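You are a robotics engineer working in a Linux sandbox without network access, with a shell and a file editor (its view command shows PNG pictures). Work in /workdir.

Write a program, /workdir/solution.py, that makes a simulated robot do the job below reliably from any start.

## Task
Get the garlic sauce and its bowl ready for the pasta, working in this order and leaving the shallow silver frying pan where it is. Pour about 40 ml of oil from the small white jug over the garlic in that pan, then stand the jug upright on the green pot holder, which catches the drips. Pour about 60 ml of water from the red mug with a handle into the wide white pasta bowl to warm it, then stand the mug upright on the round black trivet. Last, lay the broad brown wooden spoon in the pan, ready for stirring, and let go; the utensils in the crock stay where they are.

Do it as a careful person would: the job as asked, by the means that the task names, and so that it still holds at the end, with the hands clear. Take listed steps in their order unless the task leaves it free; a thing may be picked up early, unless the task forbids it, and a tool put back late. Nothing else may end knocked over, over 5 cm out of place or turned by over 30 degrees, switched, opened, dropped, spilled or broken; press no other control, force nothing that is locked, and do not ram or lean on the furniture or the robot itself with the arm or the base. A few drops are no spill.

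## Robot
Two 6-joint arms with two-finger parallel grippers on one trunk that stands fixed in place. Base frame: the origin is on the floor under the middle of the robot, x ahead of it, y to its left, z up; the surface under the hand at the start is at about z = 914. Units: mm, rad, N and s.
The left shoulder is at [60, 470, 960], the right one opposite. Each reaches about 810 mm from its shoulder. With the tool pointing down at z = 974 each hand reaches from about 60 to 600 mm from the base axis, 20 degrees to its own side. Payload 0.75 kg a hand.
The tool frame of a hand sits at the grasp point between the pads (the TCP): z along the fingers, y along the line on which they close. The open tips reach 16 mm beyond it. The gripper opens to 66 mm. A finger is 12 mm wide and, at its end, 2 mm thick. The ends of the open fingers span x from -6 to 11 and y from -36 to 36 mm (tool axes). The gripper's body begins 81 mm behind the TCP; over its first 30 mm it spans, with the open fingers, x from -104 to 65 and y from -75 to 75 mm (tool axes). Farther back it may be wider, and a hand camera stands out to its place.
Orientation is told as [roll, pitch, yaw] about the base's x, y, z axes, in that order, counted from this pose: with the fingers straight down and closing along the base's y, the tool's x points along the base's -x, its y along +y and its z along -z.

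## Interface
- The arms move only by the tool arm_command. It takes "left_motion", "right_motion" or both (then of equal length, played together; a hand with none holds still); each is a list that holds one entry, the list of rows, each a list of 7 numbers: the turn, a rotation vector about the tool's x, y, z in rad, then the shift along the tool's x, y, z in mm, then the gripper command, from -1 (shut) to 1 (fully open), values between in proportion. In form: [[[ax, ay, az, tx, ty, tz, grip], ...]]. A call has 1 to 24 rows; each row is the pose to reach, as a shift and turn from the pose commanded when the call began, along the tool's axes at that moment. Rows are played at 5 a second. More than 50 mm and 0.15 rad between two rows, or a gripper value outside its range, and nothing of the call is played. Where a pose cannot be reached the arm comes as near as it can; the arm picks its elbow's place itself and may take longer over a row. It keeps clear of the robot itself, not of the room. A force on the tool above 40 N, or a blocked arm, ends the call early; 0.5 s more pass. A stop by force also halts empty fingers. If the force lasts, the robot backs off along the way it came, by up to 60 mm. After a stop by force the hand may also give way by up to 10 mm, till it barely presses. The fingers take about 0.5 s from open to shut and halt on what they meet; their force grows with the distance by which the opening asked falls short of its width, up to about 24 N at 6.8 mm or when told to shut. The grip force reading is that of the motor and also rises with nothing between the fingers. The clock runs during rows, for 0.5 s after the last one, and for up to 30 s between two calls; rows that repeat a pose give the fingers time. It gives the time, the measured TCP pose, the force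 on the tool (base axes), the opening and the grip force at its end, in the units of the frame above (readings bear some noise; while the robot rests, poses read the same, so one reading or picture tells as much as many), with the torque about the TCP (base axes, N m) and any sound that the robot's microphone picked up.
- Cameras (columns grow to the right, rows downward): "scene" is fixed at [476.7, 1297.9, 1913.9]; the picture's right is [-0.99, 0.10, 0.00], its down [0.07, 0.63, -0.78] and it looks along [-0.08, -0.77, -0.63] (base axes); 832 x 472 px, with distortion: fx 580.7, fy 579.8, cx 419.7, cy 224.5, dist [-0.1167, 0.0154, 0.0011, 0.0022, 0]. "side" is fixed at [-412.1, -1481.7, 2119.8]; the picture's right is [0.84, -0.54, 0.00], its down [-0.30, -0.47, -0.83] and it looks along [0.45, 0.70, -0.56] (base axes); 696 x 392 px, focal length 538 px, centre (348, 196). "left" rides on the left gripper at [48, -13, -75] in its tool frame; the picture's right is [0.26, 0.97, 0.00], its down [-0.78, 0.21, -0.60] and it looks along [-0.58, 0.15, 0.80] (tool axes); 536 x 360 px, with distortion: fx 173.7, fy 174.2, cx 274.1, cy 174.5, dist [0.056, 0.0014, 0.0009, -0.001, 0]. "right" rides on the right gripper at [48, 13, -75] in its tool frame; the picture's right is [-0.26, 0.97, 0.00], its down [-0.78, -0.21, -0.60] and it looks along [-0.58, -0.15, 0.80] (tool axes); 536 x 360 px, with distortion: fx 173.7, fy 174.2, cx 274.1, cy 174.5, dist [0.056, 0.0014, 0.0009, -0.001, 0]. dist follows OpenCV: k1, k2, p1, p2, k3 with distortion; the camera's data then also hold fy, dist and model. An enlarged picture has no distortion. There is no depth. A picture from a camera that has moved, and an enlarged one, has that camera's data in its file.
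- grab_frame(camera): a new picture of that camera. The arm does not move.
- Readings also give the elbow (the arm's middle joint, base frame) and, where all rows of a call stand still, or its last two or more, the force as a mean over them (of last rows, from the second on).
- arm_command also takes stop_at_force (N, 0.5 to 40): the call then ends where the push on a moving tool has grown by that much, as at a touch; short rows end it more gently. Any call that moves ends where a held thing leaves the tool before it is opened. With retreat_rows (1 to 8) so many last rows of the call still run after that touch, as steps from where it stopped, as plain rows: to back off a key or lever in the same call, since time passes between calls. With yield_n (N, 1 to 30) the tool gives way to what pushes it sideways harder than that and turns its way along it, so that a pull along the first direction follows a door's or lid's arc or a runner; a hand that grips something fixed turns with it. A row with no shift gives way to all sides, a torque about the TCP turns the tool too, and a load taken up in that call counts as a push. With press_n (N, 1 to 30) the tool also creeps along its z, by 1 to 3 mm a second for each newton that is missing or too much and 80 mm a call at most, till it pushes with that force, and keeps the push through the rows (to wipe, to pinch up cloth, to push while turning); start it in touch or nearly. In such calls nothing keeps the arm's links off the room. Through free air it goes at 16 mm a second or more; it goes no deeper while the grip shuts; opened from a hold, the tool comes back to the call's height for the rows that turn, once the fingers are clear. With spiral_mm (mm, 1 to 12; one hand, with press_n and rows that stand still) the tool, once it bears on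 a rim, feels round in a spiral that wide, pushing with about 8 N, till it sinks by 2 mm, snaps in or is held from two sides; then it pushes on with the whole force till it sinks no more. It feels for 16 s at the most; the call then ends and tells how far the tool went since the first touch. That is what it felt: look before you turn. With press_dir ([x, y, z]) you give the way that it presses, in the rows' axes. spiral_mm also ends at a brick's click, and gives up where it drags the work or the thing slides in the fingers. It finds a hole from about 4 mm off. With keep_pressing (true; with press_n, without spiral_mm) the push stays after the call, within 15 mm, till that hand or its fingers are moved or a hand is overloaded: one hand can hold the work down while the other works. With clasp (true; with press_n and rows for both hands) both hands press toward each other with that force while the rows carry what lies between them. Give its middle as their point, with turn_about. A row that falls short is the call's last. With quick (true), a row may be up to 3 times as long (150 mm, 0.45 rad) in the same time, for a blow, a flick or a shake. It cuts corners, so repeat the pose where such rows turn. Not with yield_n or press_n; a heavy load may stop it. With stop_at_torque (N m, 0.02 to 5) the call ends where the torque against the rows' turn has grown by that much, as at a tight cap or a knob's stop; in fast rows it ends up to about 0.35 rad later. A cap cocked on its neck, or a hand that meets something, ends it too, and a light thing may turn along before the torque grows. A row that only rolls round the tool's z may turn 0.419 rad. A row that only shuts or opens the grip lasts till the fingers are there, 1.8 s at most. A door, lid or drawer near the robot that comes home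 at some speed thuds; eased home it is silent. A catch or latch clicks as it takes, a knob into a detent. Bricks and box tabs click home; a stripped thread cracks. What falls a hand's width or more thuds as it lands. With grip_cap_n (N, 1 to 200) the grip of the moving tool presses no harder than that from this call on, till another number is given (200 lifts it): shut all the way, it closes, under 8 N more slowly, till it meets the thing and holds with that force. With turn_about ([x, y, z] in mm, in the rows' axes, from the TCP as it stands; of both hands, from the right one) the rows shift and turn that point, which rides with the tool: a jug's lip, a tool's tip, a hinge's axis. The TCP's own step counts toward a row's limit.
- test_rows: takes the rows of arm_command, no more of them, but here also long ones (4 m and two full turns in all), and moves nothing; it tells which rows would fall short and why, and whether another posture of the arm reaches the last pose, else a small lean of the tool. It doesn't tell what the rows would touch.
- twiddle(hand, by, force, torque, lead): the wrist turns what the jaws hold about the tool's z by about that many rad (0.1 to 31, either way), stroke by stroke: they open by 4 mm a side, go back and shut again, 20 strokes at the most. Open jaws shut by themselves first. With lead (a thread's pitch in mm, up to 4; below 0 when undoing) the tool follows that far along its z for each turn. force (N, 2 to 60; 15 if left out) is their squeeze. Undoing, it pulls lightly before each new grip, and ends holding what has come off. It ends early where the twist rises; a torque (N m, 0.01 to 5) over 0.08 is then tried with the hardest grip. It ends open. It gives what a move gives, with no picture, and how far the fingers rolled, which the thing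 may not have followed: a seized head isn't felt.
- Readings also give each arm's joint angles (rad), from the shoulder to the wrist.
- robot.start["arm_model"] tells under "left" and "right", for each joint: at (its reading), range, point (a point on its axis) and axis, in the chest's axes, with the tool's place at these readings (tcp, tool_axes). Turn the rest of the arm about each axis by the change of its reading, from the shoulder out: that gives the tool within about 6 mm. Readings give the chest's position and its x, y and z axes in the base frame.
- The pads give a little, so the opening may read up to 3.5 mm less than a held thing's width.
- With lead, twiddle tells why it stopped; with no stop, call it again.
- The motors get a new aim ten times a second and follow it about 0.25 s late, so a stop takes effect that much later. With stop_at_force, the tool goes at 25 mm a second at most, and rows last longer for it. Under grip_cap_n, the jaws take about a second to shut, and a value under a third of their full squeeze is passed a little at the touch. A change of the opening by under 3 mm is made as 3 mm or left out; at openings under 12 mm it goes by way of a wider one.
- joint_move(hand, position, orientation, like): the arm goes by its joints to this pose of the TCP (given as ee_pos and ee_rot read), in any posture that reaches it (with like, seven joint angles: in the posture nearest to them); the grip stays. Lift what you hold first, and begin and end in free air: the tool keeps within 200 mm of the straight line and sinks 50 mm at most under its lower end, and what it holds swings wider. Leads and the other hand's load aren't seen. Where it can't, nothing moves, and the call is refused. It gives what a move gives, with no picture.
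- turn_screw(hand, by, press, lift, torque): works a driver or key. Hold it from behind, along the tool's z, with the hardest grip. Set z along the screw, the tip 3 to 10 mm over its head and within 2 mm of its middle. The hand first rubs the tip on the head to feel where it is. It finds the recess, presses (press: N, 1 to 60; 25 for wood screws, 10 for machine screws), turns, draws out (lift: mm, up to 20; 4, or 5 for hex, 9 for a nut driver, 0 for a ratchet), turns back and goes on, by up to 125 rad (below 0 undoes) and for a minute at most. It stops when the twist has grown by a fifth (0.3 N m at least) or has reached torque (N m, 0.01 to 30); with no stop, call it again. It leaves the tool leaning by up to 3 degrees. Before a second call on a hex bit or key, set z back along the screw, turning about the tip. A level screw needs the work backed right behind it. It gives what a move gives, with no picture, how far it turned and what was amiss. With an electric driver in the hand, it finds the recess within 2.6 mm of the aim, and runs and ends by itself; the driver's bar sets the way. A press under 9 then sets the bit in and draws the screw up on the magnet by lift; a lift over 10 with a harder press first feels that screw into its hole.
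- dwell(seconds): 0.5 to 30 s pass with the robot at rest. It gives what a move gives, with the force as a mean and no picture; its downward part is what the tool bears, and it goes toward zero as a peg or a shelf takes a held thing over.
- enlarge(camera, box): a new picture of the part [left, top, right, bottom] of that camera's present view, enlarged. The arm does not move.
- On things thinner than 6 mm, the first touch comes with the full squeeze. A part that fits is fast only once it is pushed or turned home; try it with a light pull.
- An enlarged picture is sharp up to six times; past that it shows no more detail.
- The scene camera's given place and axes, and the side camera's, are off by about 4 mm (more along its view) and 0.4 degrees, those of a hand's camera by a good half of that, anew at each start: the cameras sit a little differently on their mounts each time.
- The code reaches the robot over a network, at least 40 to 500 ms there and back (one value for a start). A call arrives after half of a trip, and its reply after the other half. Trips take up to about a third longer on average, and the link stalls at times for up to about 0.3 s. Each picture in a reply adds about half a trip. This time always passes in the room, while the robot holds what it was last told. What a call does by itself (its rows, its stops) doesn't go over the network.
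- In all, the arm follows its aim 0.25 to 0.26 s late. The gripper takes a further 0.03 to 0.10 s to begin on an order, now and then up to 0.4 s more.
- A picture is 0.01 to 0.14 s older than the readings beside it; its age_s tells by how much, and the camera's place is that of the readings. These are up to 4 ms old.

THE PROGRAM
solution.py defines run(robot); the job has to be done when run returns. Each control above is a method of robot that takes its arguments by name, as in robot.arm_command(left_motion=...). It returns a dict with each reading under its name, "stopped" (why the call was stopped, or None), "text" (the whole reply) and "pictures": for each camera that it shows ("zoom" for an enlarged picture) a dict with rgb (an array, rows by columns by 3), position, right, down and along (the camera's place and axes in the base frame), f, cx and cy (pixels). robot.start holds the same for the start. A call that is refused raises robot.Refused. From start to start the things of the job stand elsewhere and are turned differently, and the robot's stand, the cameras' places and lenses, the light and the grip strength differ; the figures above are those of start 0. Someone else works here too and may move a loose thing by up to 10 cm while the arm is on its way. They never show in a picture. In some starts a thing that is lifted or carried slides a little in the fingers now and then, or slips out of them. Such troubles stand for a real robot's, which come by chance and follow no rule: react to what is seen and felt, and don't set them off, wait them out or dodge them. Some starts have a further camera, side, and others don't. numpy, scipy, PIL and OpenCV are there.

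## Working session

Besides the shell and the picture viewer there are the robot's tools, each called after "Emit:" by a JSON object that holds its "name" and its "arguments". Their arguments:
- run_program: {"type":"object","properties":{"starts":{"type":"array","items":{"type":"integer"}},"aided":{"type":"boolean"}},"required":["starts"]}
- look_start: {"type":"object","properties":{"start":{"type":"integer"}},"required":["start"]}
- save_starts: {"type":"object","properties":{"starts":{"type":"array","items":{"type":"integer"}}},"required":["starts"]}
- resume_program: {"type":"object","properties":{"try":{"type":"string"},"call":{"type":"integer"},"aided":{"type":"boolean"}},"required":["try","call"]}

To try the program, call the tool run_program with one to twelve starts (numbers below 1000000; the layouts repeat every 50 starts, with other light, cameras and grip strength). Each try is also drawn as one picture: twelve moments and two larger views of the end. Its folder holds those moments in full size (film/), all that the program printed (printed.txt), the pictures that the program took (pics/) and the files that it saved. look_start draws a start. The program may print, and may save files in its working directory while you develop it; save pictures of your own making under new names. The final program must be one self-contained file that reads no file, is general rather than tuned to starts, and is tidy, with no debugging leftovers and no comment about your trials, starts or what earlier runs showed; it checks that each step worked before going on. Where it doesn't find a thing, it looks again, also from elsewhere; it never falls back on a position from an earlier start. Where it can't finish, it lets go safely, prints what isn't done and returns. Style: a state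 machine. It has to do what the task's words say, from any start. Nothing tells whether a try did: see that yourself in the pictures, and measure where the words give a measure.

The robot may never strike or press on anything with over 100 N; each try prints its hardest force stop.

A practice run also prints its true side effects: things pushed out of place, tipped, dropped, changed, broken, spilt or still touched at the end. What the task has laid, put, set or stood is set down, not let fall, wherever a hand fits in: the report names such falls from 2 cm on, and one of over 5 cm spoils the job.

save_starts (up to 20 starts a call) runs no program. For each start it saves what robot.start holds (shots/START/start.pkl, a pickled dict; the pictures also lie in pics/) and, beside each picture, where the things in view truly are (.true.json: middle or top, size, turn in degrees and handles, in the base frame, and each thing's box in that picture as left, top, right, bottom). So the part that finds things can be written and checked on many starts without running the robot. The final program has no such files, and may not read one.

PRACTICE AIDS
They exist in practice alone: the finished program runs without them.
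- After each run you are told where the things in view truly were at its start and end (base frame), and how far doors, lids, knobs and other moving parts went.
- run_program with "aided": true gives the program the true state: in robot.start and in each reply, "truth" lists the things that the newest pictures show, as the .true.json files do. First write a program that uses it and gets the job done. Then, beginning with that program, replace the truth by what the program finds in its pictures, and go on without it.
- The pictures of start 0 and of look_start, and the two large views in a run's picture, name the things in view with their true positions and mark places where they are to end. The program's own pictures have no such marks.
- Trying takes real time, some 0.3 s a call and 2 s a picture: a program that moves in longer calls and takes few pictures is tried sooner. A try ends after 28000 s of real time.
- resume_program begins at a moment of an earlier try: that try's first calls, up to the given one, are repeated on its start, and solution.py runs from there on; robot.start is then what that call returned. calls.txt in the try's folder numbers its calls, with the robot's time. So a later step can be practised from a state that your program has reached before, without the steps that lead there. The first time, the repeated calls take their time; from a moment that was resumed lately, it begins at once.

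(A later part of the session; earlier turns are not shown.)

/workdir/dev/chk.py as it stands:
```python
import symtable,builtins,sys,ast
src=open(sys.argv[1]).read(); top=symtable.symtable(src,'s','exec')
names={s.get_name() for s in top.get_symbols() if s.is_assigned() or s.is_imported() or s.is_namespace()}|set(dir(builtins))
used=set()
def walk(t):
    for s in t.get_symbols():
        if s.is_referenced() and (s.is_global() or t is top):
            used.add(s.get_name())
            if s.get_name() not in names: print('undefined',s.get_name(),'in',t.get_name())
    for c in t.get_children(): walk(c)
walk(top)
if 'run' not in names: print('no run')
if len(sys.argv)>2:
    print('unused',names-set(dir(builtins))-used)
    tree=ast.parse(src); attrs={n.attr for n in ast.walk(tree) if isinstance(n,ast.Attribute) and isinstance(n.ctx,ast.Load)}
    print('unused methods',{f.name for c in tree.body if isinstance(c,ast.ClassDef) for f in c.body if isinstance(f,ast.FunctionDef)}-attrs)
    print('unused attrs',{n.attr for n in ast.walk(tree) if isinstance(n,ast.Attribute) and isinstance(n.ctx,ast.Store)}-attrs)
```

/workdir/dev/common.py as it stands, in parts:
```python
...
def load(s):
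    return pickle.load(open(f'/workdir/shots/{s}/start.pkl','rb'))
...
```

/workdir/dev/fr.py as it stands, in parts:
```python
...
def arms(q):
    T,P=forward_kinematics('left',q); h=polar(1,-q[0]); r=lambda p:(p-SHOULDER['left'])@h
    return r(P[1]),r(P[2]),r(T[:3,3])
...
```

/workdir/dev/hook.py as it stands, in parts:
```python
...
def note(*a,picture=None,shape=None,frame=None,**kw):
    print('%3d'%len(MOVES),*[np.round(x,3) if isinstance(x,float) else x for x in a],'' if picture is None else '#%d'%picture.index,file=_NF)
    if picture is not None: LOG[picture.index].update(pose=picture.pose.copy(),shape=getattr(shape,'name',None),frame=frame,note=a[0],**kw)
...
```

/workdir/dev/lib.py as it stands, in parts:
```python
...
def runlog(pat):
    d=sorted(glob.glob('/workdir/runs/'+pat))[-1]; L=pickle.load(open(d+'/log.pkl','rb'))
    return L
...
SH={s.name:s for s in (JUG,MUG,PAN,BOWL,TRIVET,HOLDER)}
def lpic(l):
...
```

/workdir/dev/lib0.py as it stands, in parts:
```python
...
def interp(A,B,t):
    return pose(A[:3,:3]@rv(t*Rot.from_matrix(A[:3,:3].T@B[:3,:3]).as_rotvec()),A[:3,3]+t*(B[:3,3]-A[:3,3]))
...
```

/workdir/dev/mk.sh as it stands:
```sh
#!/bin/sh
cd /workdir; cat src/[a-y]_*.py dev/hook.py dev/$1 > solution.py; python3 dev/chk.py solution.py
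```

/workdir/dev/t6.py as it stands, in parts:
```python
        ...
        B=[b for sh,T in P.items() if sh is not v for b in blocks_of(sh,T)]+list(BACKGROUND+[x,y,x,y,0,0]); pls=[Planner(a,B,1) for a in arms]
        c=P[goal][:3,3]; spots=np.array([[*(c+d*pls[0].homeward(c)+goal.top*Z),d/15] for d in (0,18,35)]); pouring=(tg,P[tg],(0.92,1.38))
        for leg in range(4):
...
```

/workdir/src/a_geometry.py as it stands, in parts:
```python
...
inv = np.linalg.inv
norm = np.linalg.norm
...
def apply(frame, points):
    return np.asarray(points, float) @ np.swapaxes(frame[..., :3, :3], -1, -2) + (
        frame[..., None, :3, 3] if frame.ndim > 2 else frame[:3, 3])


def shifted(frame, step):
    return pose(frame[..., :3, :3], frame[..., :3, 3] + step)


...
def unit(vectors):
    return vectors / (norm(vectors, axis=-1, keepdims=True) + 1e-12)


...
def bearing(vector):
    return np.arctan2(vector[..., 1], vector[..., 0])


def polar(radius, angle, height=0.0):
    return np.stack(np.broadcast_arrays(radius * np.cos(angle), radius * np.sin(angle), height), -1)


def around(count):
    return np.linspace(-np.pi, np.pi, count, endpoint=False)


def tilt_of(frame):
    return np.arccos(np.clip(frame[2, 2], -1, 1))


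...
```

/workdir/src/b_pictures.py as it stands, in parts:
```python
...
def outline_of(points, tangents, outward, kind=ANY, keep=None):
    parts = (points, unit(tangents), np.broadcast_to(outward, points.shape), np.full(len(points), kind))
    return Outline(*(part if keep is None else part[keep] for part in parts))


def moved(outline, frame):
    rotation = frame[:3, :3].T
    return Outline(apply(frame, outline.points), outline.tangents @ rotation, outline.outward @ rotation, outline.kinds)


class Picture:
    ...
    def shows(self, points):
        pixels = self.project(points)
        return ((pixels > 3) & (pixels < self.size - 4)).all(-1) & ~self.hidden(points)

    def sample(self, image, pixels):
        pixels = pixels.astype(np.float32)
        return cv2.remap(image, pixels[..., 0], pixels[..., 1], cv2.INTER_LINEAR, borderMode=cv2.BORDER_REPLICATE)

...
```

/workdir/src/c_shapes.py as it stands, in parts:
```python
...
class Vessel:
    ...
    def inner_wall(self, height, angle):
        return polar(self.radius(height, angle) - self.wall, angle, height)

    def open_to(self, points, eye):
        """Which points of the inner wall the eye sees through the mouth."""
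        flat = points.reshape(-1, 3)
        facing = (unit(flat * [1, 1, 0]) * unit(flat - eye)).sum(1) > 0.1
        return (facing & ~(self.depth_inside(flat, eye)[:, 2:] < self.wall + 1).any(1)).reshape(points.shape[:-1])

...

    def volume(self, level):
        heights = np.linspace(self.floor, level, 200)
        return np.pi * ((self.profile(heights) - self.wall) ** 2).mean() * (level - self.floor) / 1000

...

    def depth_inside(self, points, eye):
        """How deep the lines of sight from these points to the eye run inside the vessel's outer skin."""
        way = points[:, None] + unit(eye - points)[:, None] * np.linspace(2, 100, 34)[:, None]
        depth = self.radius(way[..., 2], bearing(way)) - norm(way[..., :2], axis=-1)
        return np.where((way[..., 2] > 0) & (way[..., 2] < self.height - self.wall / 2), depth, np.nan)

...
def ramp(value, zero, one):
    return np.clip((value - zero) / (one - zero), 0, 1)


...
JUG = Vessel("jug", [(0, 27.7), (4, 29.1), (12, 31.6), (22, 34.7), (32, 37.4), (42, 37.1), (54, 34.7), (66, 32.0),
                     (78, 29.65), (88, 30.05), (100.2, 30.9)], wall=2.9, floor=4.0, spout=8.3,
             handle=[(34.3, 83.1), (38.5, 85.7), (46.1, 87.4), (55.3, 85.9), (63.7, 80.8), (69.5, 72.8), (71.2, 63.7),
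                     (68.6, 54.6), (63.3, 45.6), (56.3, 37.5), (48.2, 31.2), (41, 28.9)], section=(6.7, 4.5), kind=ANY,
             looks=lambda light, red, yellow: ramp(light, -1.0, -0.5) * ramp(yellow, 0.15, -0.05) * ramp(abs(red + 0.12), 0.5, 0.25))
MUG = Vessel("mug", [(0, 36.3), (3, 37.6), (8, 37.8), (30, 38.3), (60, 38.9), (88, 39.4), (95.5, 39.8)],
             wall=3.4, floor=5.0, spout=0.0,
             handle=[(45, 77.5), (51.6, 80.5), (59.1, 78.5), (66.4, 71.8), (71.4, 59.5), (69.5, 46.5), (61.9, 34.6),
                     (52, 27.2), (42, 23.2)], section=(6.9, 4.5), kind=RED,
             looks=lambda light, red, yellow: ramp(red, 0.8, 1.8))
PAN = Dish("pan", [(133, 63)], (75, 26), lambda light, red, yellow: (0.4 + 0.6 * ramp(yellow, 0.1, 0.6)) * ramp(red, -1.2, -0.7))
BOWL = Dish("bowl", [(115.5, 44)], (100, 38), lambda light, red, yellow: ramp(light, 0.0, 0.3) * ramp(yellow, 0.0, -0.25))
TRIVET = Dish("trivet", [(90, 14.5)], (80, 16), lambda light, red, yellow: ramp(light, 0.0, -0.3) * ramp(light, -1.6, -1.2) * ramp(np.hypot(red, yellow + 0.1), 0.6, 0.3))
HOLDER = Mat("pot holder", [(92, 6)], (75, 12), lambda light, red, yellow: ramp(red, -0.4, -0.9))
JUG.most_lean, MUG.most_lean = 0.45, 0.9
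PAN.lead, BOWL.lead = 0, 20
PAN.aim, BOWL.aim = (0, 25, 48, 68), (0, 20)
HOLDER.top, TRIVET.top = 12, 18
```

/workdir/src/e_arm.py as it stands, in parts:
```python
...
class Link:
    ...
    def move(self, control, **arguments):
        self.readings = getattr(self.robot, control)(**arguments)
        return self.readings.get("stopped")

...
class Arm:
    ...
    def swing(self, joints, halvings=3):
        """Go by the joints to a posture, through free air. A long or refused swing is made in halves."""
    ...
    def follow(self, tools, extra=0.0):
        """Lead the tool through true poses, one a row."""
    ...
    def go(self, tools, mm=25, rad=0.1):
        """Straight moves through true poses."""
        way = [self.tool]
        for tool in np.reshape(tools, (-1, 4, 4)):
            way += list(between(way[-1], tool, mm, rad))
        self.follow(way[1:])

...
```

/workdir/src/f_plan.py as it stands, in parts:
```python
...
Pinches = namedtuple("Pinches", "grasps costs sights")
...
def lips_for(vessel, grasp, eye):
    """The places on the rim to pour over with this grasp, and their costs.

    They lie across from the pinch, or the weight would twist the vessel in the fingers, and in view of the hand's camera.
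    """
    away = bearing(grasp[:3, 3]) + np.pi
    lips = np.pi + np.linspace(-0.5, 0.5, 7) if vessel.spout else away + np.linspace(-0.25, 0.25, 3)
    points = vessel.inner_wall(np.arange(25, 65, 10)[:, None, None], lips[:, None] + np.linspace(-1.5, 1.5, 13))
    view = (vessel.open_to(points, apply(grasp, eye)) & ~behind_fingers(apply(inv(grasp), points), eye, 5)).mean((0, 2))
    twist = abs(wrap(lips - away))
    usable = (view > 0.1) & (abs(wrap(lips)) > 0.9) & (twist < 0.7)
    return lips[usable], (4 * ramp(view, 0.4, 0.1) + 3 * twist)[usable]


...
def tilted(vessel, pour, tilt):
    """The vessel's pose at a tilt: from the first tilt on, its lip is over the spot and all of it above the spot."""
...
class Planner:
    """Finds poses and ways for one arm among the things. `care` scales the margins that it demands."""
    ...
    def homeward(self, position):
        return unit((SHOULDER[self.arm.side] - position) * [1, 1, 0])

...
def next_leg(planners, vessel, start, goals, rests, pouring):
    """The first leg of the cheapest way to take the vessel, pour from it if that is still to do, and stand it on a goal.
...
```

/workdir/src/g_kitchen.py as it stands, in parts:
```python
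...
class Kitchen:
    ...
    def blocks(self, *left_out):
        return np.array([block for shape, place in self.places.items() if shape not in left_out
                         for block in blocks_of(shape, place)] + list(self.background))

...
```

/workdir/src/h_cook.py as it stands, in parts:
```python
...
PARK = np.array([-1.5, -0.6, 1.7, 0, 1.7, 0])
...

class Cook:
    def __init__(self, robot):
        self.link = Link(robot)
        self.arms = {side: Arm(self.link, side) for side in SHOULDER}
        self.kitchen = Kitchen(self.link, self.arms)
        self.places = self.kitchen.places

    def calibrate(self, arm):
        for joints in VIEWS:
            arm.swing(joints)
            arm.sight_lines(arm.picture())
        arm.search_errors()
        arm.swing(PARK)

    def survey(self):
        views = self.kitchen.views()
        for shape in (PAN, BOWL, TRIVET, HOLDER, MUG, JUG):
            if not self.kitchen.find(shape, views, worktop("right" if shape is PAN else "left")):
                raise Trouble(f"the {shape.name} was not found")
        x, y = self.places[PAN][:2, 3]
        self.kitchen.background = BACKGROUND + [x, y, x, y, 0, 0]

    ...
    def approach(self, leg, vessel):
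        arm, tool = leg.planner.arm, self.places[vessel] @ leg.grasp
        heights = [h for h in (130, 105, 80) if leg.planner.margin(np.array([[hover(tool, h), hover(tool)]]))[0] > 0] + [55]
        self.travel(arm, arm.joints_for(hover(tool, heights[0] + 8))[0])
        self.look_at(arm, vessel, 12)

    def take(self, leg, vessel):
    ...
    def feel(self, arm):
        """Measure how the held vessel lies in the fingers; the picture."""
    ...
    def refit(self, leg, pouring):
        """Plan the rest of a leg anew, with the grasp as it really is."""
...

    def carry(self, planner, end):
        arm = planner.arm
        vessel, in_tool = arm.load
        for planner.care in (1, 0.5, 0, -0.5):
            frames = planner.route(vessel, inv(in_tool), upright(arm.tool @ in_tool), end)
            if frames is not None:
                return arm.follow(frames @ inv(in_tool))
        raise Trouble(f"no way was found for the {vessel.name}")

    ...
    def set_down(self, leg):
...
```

View /workdir/viz/a.png

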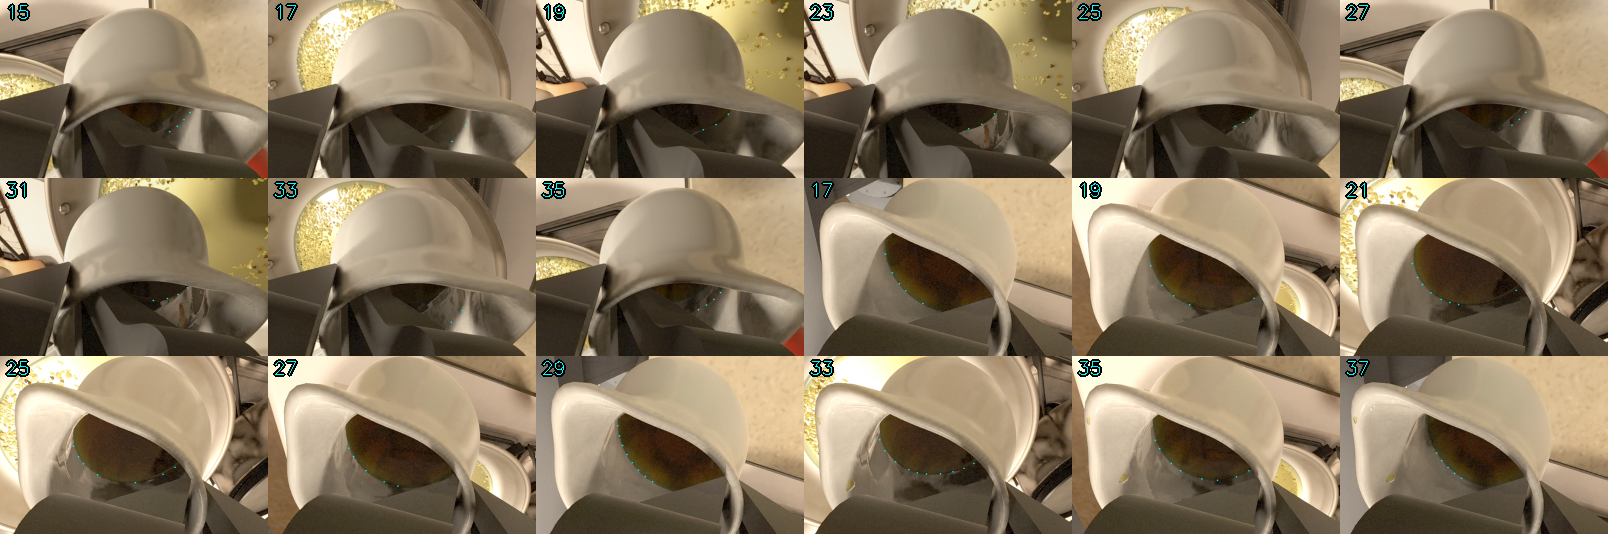

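```bash
cd /workdir; export OMP_NUM_THREADS=1; python3 - <<'E'
p='src/c_shapes.py'; s=open(p).read()
a=s.index("    def volume(self"); b=s.index("    def depth_inside(")
s=s[:a]+'''    def volumes(self, up, levels):
        """The volumes under these levels when this direction, in the vessel's axes, points up."""
        heights = np.sort(self.cells @ up)
        return 0.008 * np.searchsorted(heights, np.add.outer(levels, np.linspace(-0.95, 0.95, 20))).mean(-1)

    def capacity(self, lip, tilt):
        """What stays inside at this tilt toward the lip: all that lies under the lowest crest on the way out."""
        up = polar(-np.sin(tilt), lip, np.cos(tilt))
        wall = self.inner_wall(np.linspace(0.6, 0.99, 40)[:, None] * self.height, around(120))
        return self.volumes(up, (wall @ up).max(0).min())

'''+s[b:]
s=s.replace("PAN.lead, BOWL.lead = 0, 20","PAN.lead, BOWL.lead = 0, 20\nJUG.wet = lambda step: ramp(step[:, 0] - step[:, 2] / 2, 0, 0.1)\nMUG.wet = lambda step: 0.3 + 0.7 * ramp(step[:, 1], 0, 0.04)\nJUG.clings, MUG.clings = 17, 20")
open(p,'w').write(s)
p='src/d_search.py'; s=open(p).read()
s+='''VOLUMES = np.arange(5, 200, 0.5)


def filling_scores(picture, vessel, frame):
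    """For each of VOLUMES, how clearly the picture shows the edge that so much liquid would draw on the inner wall."""
    wall, up = vessel.inner_wall(np.arange(vessel.floor + 2, vessel.height - 4, 0.4)[:, None], around(120)), frame[2, :3]
    shown = vessel.open_to(wall[::5], apply(inv(frame), picture.eye)) & picture.shows(apply(frame, wall[::5]))
    shown = np.repeat(shown, 5, 0)[:len(wall)]
    if not shown.any():
        return 0 * VOLUMES
    facing = np.cross(np.gradient(wall, axis=1), np.gradient(wall, axis=0))[shown]
    level = np.cross(up, facing)
    pixels, normals = picture.normals(moved(outline_of(wall[shown], level, unit(np.cross(facing, level))), frame))

    def step(way):
        taps = [np.sign(k) * picture.sample(picture.colour, (pixels + k * way + j * way[:, ::-1] * [1, -1])[None])[0]
                for k in (-3, -1.5, 1.5, 3) for j in (-3, 0, 3)]
        return 2 * np.mean(taps, axis=0)

    across, along = step(normals), step(normals[:, ::-1] * [1, -1])
    size = norm(across, axis=1)
    strength = np.clip((size - 1.5 * norm(along, axis=1)) / (size + 0.08), 0, 1) * vessel.wet(across)
    nearness = np.maximum(1 - abs(VOLUMES[:, None] - vessel.volumes(up, wall[shown] @ up)) / 2, 0)
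    return nearness @ strength / (nearness.sum(1) + 15)


def read_filling(scores, expected, doubt):
    """The volume that each picture's scores show near the one that they agree on; NaN where a picture shows none."""
    blur = np.exp(-0.5 * ((VOLUMES[:, None] - VOLUMES) / 4) ** 2)
    agreed = np.mean([(blur * row).max(1) for row in scores], axis=0) * np.exp(-0.1 * ((VOLUMES - expected) / doubt) ** 2)
    near = np.array(scores) * np.exp(-0.5 * ((VOLUMES - VOLUMES[agreed.argmax()]) / 10) ** 2)
    return np.where(near.max(1) > 0.2, VOLUMES[near.argmax(1)], np.nan)


'''
open(p,'w').write(s)
p='src/f_plan.py'; s=open(p).read()
s=s.replace("(4 * ramp(view, 0.4, 0.1) + 3 * twist)","(12 * ramp(view, 0.35, 0.1) ** 1.5 + 3 * twist)").replace("usable = (view > 0.1)","usable = (view > 0.05)")
open(p,'w').write(s)
p='src/h_cook.py'; s=open(p).read()
a=s.index("    def carry(")
s=s[:a]+'''    def tip(self, arm, pour, tilt, speed=0.07):
        """Tilt the held vessel along the pour's path, and let it come to rest."""
        vessel, in_tool = arm.load
        now = (tilt_of(arm.tool @ in_tool))
        tilts = np.linspace(now, tilt, int(abs(tilt - now) / speed) + 2)[1:]
        arm.follow(tilted(vessel, pour, np.r_[tilts, [tilt] * 3]) @ inv(in_tool))

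    def gauge(self, arm, pour, tilts, expected, doubt):
        """Read the held vessel's filling at each of a few slight tilts."""
        vessel, scores = arm.load[0], {}
        for tilt in tilts:
            self.tip(arm, pour, tilt)
            self.feel(arm)
            frame = arm.tool @ arm.load[1]
            picture = arm.picture(apply(frame, vessel.inner_wall(np.array([[20], [70]]), around(12)).reshape(-1, 3)))
            scores[tilt] = filling_scores(picture, vessel, frame)
            note("gauge", tilt, VOLUMES[scores[tilt].argmax()], scores[tilt].max(), picture=picture, shape=vessel, frame=frame)
        return read_filling([scores[tilt] for tilt in sorted(tilts)], expected, doubt)

    def dose(self, arm, pour, amount):
        vessel = arm.load[0]
        before = self.gauge(arm, pour, GAUGE_TILTS, 115, 30)
        full, poured, clings, spare = np.nanmean(before), 0.0, vessel.clings, 4
        note("FULL", before)
        tilts = np.linspace(*POUR_TILTS, 60)
        capacities = np.array([vessel.capacity(pour.lip, tilt) for tilt in tilts])
        for _ in range(4):
            kept = full - amount + spare
            tilt = np.interp(clings - kept, -capacities, tilts)
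            self.tip(arm, pour, tilts[0])
            self.feel(arm)
            self.tip(arm, pour, tilt, 0.025)
            self.link.move("dwell", seconds=4)
            self.feel(arm)
            note("PEAK", np.degrees(tilt), np.degrees(tilt_of(arm.tool @ arm.load[1])))
            self.tip(arm, pour, tilts[0])
            after = self.gauge(arm, pour, GAUGE_TILTS[::-1], kept, 10)
            poured = np.nanmean(before - after)
            clings, spare = full - poured - np.interp(tilt, tilts, capacities), 0
            note("POURED", poured, after, before - after, "clings", clings)
            if poured > amount - 3:
                break
        self.tip(arm, pour, 0.0)
        return poured

'''+s[a:]
s=s.replace("class Cook:","GAUGE_TILTS, POUR_TILTS = (0.1, 0.35, 0.6), (0.92, 1.47)\n\n\nclass Cook:")
open(p,'w').write(s)
E
sed -i 's/(0.92,1.38)/(0.92,1.47)/' dev/t6.py
cat > dev/t24.py <<'E'
from lib import *
for t in (60,64.7,68,73,77,80,84): print(t,'%.1f %.1f %.1f'%(JUG.capacity(np.pi,np.radians(t)),JUG.capacity(np.pi+.5,np.radians(t)),MUG.capacity(2,np.radians(t))))
for run in ('028_start9','028_start14'):
  L=runlog(run); S=[]
  for i,l in enumerate(L):
    if l.get('peak'): print('   peak',np.degrees(tilt_of(l['frame'])))
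    if l.get('note')=='gauge':
        t=time.time(); S.append(filling_scores(lpic(l),SH[l['shape']],l['frame']))
        if len(S)==3: print(run,l['shape'],read_filling(S,90,30),[ (VOLUMES[s.argmax()],s.max().round(2)) for s in S],'%.1f'%(time.time()-t)); S=[]
E
python3 dev/t24.py | sed 's/np.float64//g'
cat > dev/sum6.sh <<'E'
(python3 dev/t6.py `seq 0 19` > /tmp/o0.txt &  python3 dev/t6.py `seq 20 39` > /tmp/o1.txt; wait); cat /tmp/o0.txt /tmp/o1.txt | grep jug | awk '{k=$0; sub(/^ *[0-9]+/,"",k); sub(/[0-9.]+s$/,"",k); sub(/cost [0-9.]+/,"",k); if(!(k in c)){o[n++]=k}; c[k]=c[k]" "$1} END{for(i=0;i<n;i++) print o[i],":",c[o[i]]}'; cat /tmp/o0.txt /tmp/o1.txt | grep mug | awk '$5>4 || /none/'
E
sh dev/sum6.sh
```

```text
60 105.8 119.7 115.2
64.7 82.8 93.8 87.9
68 68.6 77.9 70.3
73 50.4 56.2 46.6
77 37.8 41.3 30.2
80 29.7 31.5 19.4
84 20.0 20.2 7.7
028_start9 jug [101.   95.5   nan] [((150.0), (0.25)), ((187.5), (0.32)), ((99.0), (0.19))] 0.0
   peak 65.76740028610645
028_start9 jug [ 94.5  97.  100.5] [((93.0), (0.45)), ((191.5), (0.37)), ((100.5), (0.24))] 0.0
   peak 72.69994942673506
028_start9 jug [69.   nan 71.5] [((68.0), (0.3)), ((191.0), (0.32)), ((5.0), (0.2))] 0.0
028_start14 jug [103.  103.5 107. ] [((101.5), (0.57)), ((103.0), (0.5)), ((107.0), (0.41))] 0.1
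   peak 64.67516017074135
028_start14 jug [102.5  99.5 100.5] [((104.0), (0.35)), ((99.0), (0.49)), ((100.0), (0.58))] 0.0
   peak 73.00075430814682
028_start14 jug [76.  75.  73.5] [((77.0), (0.42)), ((75.0), (0.5)), ((72.0), (0.53))] 0.0
028_start14 mug [112.5 115.  113.5] [((112.5), (0.56)), ((116.5), (0.45)), ((113.5), (0.51))] 0.1
   peak 65.51290185739184
028_start14 mug [102.5 103.5 104. ] [((102.5), (0.41)), ((105.0), (0.44)), ((105.0), (0.5))] 0.1
   peak 73.14578316493977
028_start14 mug [62.5 64.  63.5] [((61.5), (0.55)), ((65.0), (0.43)), ((63.0), (0.55))] 0.1
 jug  left  az  -66 lean 0.17 sight 5.0 lip -143 head   96 aside 68 rise 50 pull 210 off 0   :  0 16 26 33
 jug  left  az  -54 lean 0.17 sight 2.7 lip -145 head  156 aside 68 rise 20 pull 210 off 0   :  1 10 17 35
 jug none  :  2 30
 jug  left  az   51 lean 0.17 sight 2.6 lip  158 head  156 aside 68 rise 50 pull 210 off 0   :  3 7 14 15 19 23 27 29 32 36
 jug  left  az  -54 lean 0.17 sight 2.7 lip -145 head  168 aside 68 rise 20 pull 210 off 0   :  4 8 20 37
 jug  left  az  -51 lean 0.17 sight 5.1 lip -158 head   96 aside 68 rise 50 pull 210 off 0   :  5 18 28
 jug  left  az  -66 lean 0.17 sight 5.0 lip -143 head   96 aside 68 rise 20 pull 210 off 0   :  6 38
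 jug  left  az  -54 lean 0.17 sight 2.7 lip -145 head  156 aside 48 rise 20 pull 210 off 0   :  9 31
 jug  left  az   51 lean 0.17 sight 2.6 lip  158 head  168 aside 48 rise 50 pull 210 off 0   :  11 13 22
 jug  left  az  -54 lean 0.10 sight 3.5 lip -155 head  156 aside 68 rise 50 pull 210 off 0   :  12
 jug  left  az   51 lean 0.17 sight 2.6 lip  158 head  168 aside 68 rise 50 pull 210 off 0   :  21 34
 jug right  az   55 lean 0.45 sight 9.0 lip  153 head  108 aside  0 rise 20 pull   0 off 182   :  24
 jug  left  az  -50 lean 0.45 sight 9.0 off 0   :  24
 jug right  az  -50 lean 0.45 sight 7.1 lip -159 head  108 aside  0 rise 50 pull   0 off 240   :  25
 jug  left  az   50 lean 0.31 sight 8.3 off 0   :  25
 jug  left  az   50 lean 0.31 sight 8.3 lip  158 head  168 aside 68 rise 50 pull 210 off 0   :  39
2 mug none 1.4s
24 mug  left cost 12.3 az   48 lean 0.75 sight 9.0 off 319  2.5s
24 mug  left cost 6.7 az   81 lean 0.60 sight 0.8 lip -166 head  -60 aside  0 rise 20 pull   0 off 35  2.6s
25 mug  left cost 4.1 az   67 lean 0.45 sight 0.3 lip -180 head  -96 aside  0 rise 20 pull   0 off 0  1.8s
30 mug none 1.3s
34 mug  left cost 4.7 az   72 lean 0.75 sight 0.8 lip  166 head   72 aside  0 rise 20 pull   0 off 0  0.9s
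39 mug  left cost 4.6 az  -63 lean 0.75 sight 0.8 lip  166 head   96 aside  0 rise 20 pull   0 off 0  0.5s
```

```bash
cd /workdir; export OMP_NUM_THREADS=1; sed -i 's/(0.92, 1.47)/(1.02, 1.47)/; s/vessel.clings, 4$/5.0, 0/' src/h_cook.py; sed -i 's/(0.92,1.47)/POUR_TILTS/' dev/t6.py; sed -i '/^JUG.clings/d' src/c_shapes.py
cat > dev/e14.py <<'E'
def run2(robot):
    c=Cook(robot); c.arms['right'].swing(PARK); a=c.arms['left']; c.calibrate(a)
    c.survey(); P=c.places
    for v,tg,goal,amount in [((JUG,PAN,HOLDER,40),(MUG,BOWL,TRIVET,60))[WHICH]]:
        STATE['tag']=v.name
        pl=Planner(a,c.kitchen.blocks(v)); g=P[goal][:3,3]; spots=np.array([[*(g+d*pl.homeward(g)+goal.top*Z),d/15] for d in (0,18,35)]); pouring=(BOWL,P[HOLDER if WHICH else TRIVET],POUR_TILTS)
        if v is JUG:
            s=a.pinches(v); keep=(s.sights<3)&(abs(s.grasps[:,2,2])>.97); a.pinches=lambda v: Pinches(*(x[keep] for x in s))
        cost,leg=next_leg([pl],v,P[v],spots,[],pouring); note(v.name,cost,'az',np.degrees(bearing(leg.grasp[:3,3])),'lean',np.arccos(-leg.grasp[2,2]),'head',np.degrees(leg.pour.heading),leg.pour.rise,leg.pour.pull)
        c.approach(leg,v); c.take(leg,v)
        a.go(shifted(a.tool,45*Z),mm=5); c.feel(a); leg=c.refit(leg,pouring); pour=leg.pour
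        c.carry(pl,tilted(v,pour,0.)); print(v.name,c.dose(a,pour,amount))
        leg=c.refit(leg,None); c.set_down(leg)
E
(echo WHICH=0; cat dev/e14.py) > dev/e14a.py; dev/mk.sh e14a.py; sh dev/sum6.sh
```

```text
 jug  left  az   51 lean 0.17 sight 2.6 lip  158 head  156 aside 68 rise 50 pull 210 off 0   :  0 26 33 39
 jug  left  az  -54 lean 0.17 sight 2.7 lip -145 head  156 aside 48 rise 20 pull 210 off 0   :  1 9 10 17 31 35
 jug none  :  2 30
 jug  left  az   51 lean 0.17 sight 2.6 lip  158 head  156 aside 48 rise 50 pull 210 off 0   :  3 7 14 15 19 23 27 29 32 36
 jug  left  az  -54 lean 0.17 sight 2.7 lip -145 head  168 aside 48 rise 20 pull 210 off 0   :  4 8 11 20 37
 jug  left  az  -54 lean 0.17 sight 2.7 lip -154 head  156 aside 68 rise 50 pull 210 off 0   :  5 6 18 28 38
 jug  left  az  -54 lean 0.17 sight 2.7 lip -145 head  168 aside 68 rise 20 pull 210 off 0   :  12
 jug  left  az   51 lean 0.17 sight 2.6 lip  158 head  168 aside 48 rise 50 pull 210 off 0   :  13 21 22 34
 jug  left  az  -51 lean 0.17 sight 5.1 lip -158 head   84 aside 68 rise 50 pull 210 off 0   :  16
 jug right  az   55 lean 0.45 sight 7.9 lip  144 head -108 aside  0 rise 20 pull 210 off 182   :  24
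 jug  left  az  -50 lean 0.45 sight 9.0 off 0   :  24
 jug right  az  -50 lean 0.45 sight 7.1 lip -159 head  108 aside  0 rise 50 pull   0 off 240   :  25
 jug  left  az   50 lean 0.31 sight 8.3 off 0   :  25
2 mug none 1.4s
24 mug  left cost 12.3 az -138 lean 0.75 sight 9.0 off 319  2.4s
24 mug  left cost 7.3 az   96 lean 0.60 sight 0.8 lip -166 head  -60 aside  0 rise 20 pull   0 off 35  3.0s
25 mug  left cost 4.1 az   67 lean 0.45 sight 0.3 lip -180 head -108 aside  0 rise 20 pull   0 off 0  1.7s
30 mug none 1.3s
34 mug  left cost 4.7 az   72 lean 0.75 sight 0.8 lip  166 head   72 aside  0 rise 20 pull   0 off 0  0.8s
```

Emit:
{"name": "run_program", "arguments": {"starts": [1,8,13,21]}}

```text
start 1: the program ran to its end; ended at 165 s after 104 calls; force stops 0; side effects: spilled 43 ml or g; something was spilt; picture: runs/029_start1/film.png
truly, at the start (base frame, mm): milk jug middle [332.0, 148.0, 964.0], turned -6.0 degrees; frying pan middle [379.0, -192.0, 978.0], turned -118.0 degrees; pot holder middle [360.0, 330.0, 920.0], turned -90.0 degrees; mug middle [479.0, 153.0, 961.0], turned 156.0 degrees; pasta bowl middle [360.0, 678.0, 936.0], turned -31.0 degrees; trivet middle [560.0, 330.0, 923.0], turned -90.0 degrees; wooden spoon middle [538.0, -494.0, 943.0], turned -90.0 degrees; burner grate middle [422.0, -538.0, 922.0], turned -90.0 degrees; front right burner knob middle [253.0, -519.0, 838.0], turned to 0.0 degrees (shut 0.0, open 165.0); back right burner knob middle [253.0, -619.0, 838.0], turned to 0.0 degrees (shut 0.0, open 165.0); oven knob middle [253.0, -317.0, 838.0], turned to 0.0 degrees (shut 0.0, open 265.0); stock pot lid middle [649.0, -538.0, 1094.0], turned 0.0 degrees; stock pot middle [649.0, -538.0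, 1003.0], turned 0.0 degrees; back left burner knob middle [253.0, -15.0, 838.0], turned to 0.0 degrees (shut 0.0, open 165.0); burner grate middle [646.0, -538.0, 922.0], turned 90.0 degrees; spoon rest middle [661.0, -348.0, 930.0], turned -1.0 degrees
truly, at the end (base frame, mm): milk jug middle [359.0, 347.0, 974.0], turned 45.0 degrees; frying pan middle [379.0, -192.0, 978.0], turned -118.0 degrees; pot holder middle [361.0, 330.0, 920.0], turned -90.0 degrees; mug middle [479.0, 153.0, 961.0], turned 156.0 degrees; pasta bowl middle [360.0, 678.0, 936.0], turned -31.0 degrees; trivet middle [560.0, 330.0, 923.0], turned -90.0 degrees; wooden spoon middle [538.0, -494.0, 943.0], turned -90.0 degrees; top drawer middle [552.0, 371.0, 785.0], slid to 0.0 (shut 0.0, open 575.0); fettuccine nest middle [703.0, 425.0, 937.0], turned 10.0 degrees; salt shaker middle [720.0, 275.0, 958.0], turned -90.0 degrees; garlic dish middle [670.0, 150.0, 937.0], turned -90.0 degrees; blue plate middle [750.0, 425.0, 922.0], turned -90.0 degrees; fettuccine nest middle [773.0, 384.0, 937.0], turned -90.0 degrees; back left burner knob middle [253.0, -15.0, 838.0], turned to 0.0 degrees (shut 0.0, open 165.0); burner grate middle [422.0, -538.0, 922.0], turned -90.0 degrees
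truly, parts that move: front right burner knob turns from 0 (shut) to 165 (open) degrees: 0 at the start, 0 to 0 on the way, 0 at the end; back right burner knob turns from 0 (shut) to 165 (open) degrees: 0 at the start, 0 to 0 on the way, 0 at the end; oven knob turns from 0 (shut) to 265 (open) degrees: 0 at the start, 0 to 0 on the way, 0 at the end; back left burner knob turns from 0 (shut) to 165 (open) degrees: 0 at the start, 0 to 0 on the way, 0 at the end; front left burner knob turns from 0 (shut) to 165 (open) degrees: 0 at the start, 0 to 0 on the way, 0 at the end; top drawer slides from 0 (shut) to 575 (open) mm: 0 at the start, 0 to 0 on the way, 0 at the end; second drawer slides from 0 (shut) to 575 (open) mm: 0 at the start, 0 to 0 on the way, 0 at the end
jug 44.0

start 8: the program ran to its end; ended at 135 s after 73 calls; force stops 0; side effects: spilled 37 ml or g; something was spilt; picture: runs/029_start8/film.png
truly, at the start (base frame, mm): milk jug middle [357.0, 199.0, 964.0], turned 0.0 degrees; frying pan middle [429.0, -142.0, 978.0], turned -118.0 degrees; pot holder middle [390.0, 384.0, 920.0], turned 88.0 degrees; mug middle [564.0, 188.0, 961.0], turned 171.0 degrees; pasta bowl middle [433.0, 637.0, 936.0], turned 12.0 degrees; trivet middle [610.0, 380.0, 923.0], turned -90.0 degrees; wooden spoon middle [588.0, -444.0, 943.0], turned -90.0 degrees; burner grate middle [472.0, -488.0, 922.0], turned -90.0 degrees; front right burner knob middle [303.0, -469.0, 838.0], turned to 0.0 degrees (shut 0.0, open 165.0); back right burner knob middle [303.0, -569.0, 838.0], turned to 0.0 degrees (shut 0.0, open 165.0); oven knob middle [303.0, -267.0, 838.0], turned to 0.0 degrees (shut 0.0, open 265.0); back left burner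 knob middle [303.0, 35.0, 838.0], turned to 0.0 degrees (shut 0.0, open 165.0); stock pot lid middle [699.0, -488.0, 1094.0], turned 0.0 degrees; burner grate middle [472.0, -50.0, 922.0], turned -90.0 degrees; stock pot middle [699.0, -488.0, 1003.0], turned 0.0 degrees; front left burner knob middle [303.0, -65.0, 838.0], turned to 0.0 degrees (shut 0.0, open 165.0)
truly, at the end (base frame, mm): milk jug middle [421.0, 392.0, 974.0], turned 45.0 degrees; frying pan middle [429.0, -142.0, 978.0], turned -118.0 degrees; pot holder middle [390.0, 384.0, 920.0], turned 88.0 degrees; mug middle [564.0, 188.0, 961.0], turned 171.0 degrees; pasta bowl middle [433.0, 637.0, 936.0], turned 12.0 degrees; trivet middle [610.0, 380.0, 923.0], turned -90.0 degrees; wooden spoon middle [588.0, -444.0, 943.0], turned -90.0 degrees; fettuccine nest middle [753.0, 475.0, 937.0], turned 10.0 degrees; salt shaker middle [770.0, 325.0, 958.0], turned -90.0 degrees; garlic dish middle [720.0, 200.0, 937.0], turned -90.0 degrees; blue plate middle [800.0, 475.0, 922.0], turned -90.0 degrees; back right burner knob middle [303.0, -569.0, 838.0], turned to 0.0 degrees (shut 0.0, open 165.0); fettuccine nest middle [823.0, 434.0, 937.0], turned -90.0 degrees; back left burner knob middle [303.0, 35.0, 838.0], turned to 0.0 degrees (shut 0.0, open 165.0); pepper mill middle [820.0, 200.0, 1004.0], turned -90.0 degrees; fettuccine nest middle [823.0, 516.0, 937.0], turned -40.0 degrees
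truly, parts that move: front right burner knob turns from 0 (shut) to 165 (open) degrees: 0 at the start, 0 to 0 on the way, 0 at the end; back right burner knob turns from 0 (shut) to 165 (open) degrees: 0 at the start, 0 to 0 on the way, 0 at the end; oven knob turns from 0 (shut) to 265 (open) degrees: 0 at the start, 0 to 0 on the way, 0 at the end; back left burner knob turns from 0 (shut) to 165 (open) degrees: 0 at the start, 0 to 0 on the way, 0 at the end; front left burner knob turns from 0 (shut) to 165 (open) degrees: 0 at the start, 0 to 0 on the way, 0 at the end; timer dial turns from 0 (shut) to 355 (open) degrees: 0 at the start, 0 to 0 on the way, 0 at the end
jug 41.833333333333336

start 13: the program ran to its end; ended at 143 s after 93 calls; force stops 0; side effects: spilled 40 ml or g; something was spilt; picture: runs/029_start13/film.png
truly, at the start (base frame, mm): milk jug middle [400.0, 182.0, 964.0], turned -90.0 degrees; frying pan middle [429.0, -142.0, 978.0], turned -118.0 degrees; pot holder middle [385.0, 401.0, 920.0], turned -13.0 degrees; mug middle [530.0, 202.0, 961.0], turned -90.0 degrees; pasta bowl middle [395.0, 678.0, 936.0], turned 177.0 degrees; trivet middle [610.0, 380.0, 923.0], turned -90.0 degrees; wooden spoon middle [588.0, -444.0, 943.0], turned -90.0 degrees; burner grate middle [472.0, -488.0, 922.0], turned -90.0 degrees; front right burner knob middle [303.0, -469.0, 838.0], turned to 0.0 degrees (shut 0.0, open 165.0); back right burner knob middle [303.0, -569.0, 838.0], turned to 0.0 degrees (shut 0.0, open 165.0); oven knob middle [303.0, -267.0, 838.0], turned to 0.0 degrees (shut 0.0, open 265.0); stock pot lid middle [699.0, -488.0, 1094.0], turned 0.0 degrees; back left burner knob middle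 [303.0, 35.0, 838.0], turned to 0.0 degrees (shut 0.0, open 165.0); stock pot middle [699.0, -488.0, 1003.0], turned 0.0 degrees
truly, at the end (base frame, mm): milk jug middle [404.0, 393.0, 975.0], turned 0.0 degrees; frying pan middle [429.0, -142.0, 978.0], turned -118.0 degrees; pot holder middle [387.0, 400.0, 920.0], turned -13.0 degrees; mug middle [530.0, 202.0, 961.0], turned -90.0 degrees; pasta bowl middle [395.0, 678.0, 936.0], turned 177.0 degrees; trivet middle [610.0, 380.0, 923.0], turned -90.0 degrees; wooden spoon middle [588.0, -444.0, 943.0], turned -90.0 degrees; fettuccine nest middle [753.0, 475.0, 937.0], turned 10.0 degrees; salt shaker middle [770.0, 325.0, 958.0], turned -90.0 degrees; garlic dish middle [720.0, 200.0, 937.0], turned -90.0 degrees; back right burner knob middle [303.0, -569.0, 838.0], turned to 0.0 degrees (shut 0.0, open 165.0); blue plate middle [800.0, 475.0, 922.0], turned -90.0 degrees
truly, parts that move: front right burner knob turns from 0 (shut) to 165 (open) degrees: 0 at the start, 0 to 0 on the way, 0 at the end; back right burner knob turns from 0 (shut) to 165 (open) degrees: 0 at the start, 0 to 0 on the way, 0 at the end; oven knob turns from 0 (shut) to 265 (open) degrees: 0 at the start, 0 to 0 on the way, 0 at the end; back left burner knob turns from 0 (shut) to 165 (open) degrees: 0 at the start, 0 to 0 on the way, 0 at the end; front left burner knob turns from 0 (shut) to 165 (open) degrees: 0 at the start, 0 to 0 on the way, 0 at the end
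jug 38.833333333333336

start 21: the program ran to its end; ended at 120 s after 74 calls; force stops 0; side effects: milk jug tipped; spilled 45 ml or g; milk jug is still touched; something was spilt; milk jug does not stay where it was left; picture: runs/029_start21/film.png
truly, at the start (base frame, mm): milk jug middle [423.0, 221.0, 964.0], turned -1.0 degrees; frying pan middle [479.0, -142.0, 978.0], turned -118.0 degrees; pot holder middle [460.0, 380.0, 920.0], turned -90.0 degrees; mug middle [580.0, 202.0, 961.0], turned -90.0 degrees; pasta bowl middle [494.0, 621.0, 936.0], turned 176.0 degrees; trivet middle [660.0, 380.0, 923.0], turned -90.0 degrees; wooden spoon middle [638.0, -444.0, 943.0], turned -90.0 degrees; burner grate middle [522.0, -488.0, 922.0], turned -90.0 degrees; front right burner knob middle [353.0, -469.0, 838.0], turned to 0.0 degrees (shut 0.0, open 165.0); back right burner knob middle [353.0, -569.0, 838.0], turned to 0.0 degrees (shut 0.0, open 165.0); oven knob middle [353.0, -267.0, 838.0], turned to 0.0 degrees (shut 0.0, open 265.0); back left burner knob middle [353.0, 35.0, 838.0], turned to 0.0 degrees (shut 0.0, open 165.0)
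truly, at the end (base frame, mm): milk jug middle [706.0, 409.0, 1036.0], turned -9.0 degrees; frying pan middle [479.0, -142.0, 978.0], turned -118.0 degrees; pot holder middle [460.0, 380.0, 920.0], turned -90.0 degrees; mug middle [580.0, 202.0, 961.0], turned -90.0 degrees; pasta bowl middle [494.0, 621.0, 936.0], turned 176.0 degrees; trivet middle [660.0, 380.0, 923.0], turned -90.0 degrees; wooden spoon middle [638.0, -444.0, 943.0], turned -90.0 degrees; fettuccine nest middle [803.0, 475.0, 937.0], turned 10.0 degrees; salt shaker middle [820.0, 325.0, 958.0], turned -90.0 degrees; fettuccine nest middle [873.0, 434.0, 937.0], turned -90.0 degrees; blue plate middle [850.0, 475.0, 922.0], turned -90.0 degrees; fettuccine nest middle [873.0, 516.0, 937.0], turned -40.0 degrees; garlic dish middle [770.0, 200.0, 937.0], turned -90.0 degrees; top drawer middle [652.0, 421.0, 785.0], slid to 0.0 (shut 0.0, open 575.0); pepper mill middle [870.0, 200.0, 1004.0], turned -90.0 degrees; garlic bulb middle [795.0, 700.0, 952.0], turned -90.0 degrees
truly, parts that move: front right burner knob turns from 0 (shut) to 165 (open) degrees: 0 at the start, 0 to 0 on the way, 0 at the end; back right burner knob turns from 0 (shut) to 165 (open) degrees: 0 at the start, 0 to 0 on the way, 0 at the end; oven knob turns from 0 (shut) to 265 (open) degrees: 0 at the start, 0 to 0 on the way, 0 at the end; back left burner knob turns from 0 (shut) to 165 (open) degrees: 0 at the start, 0 to 0 on the way, 0 at the end; front left burner knob turns from 0 (shut) to 165 (open) degrees: 0 at the start, 0 to 0 on the way, 0 at the end; top drawer slides from 0 (shut) to 575 (open) mm: 0 at the start, 0 to 0 on the way, 0 at the end
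solution.py:1311: RuntimeWarning: Mean of empty slice
  poured = np.nanmean(before - after)
Traceback (most recent call last):
  File "solution.py", line 1305, in dose
    self.tip(arm, pour, tilt, 0.025)
    ~~~~~~~~^^^^^^^^^^^^^^^^^^^^^^^^
  File "solution.py", line 1278, in tip
    tilts = np.linspace(now, tilt, int(abs(tilt - now) / speed) + 2)[1:]
                                   ~~~^^^^^^^^^^^^^^^^^^^^^^^^^
ValueError: cannot convert float NaN to integer
```

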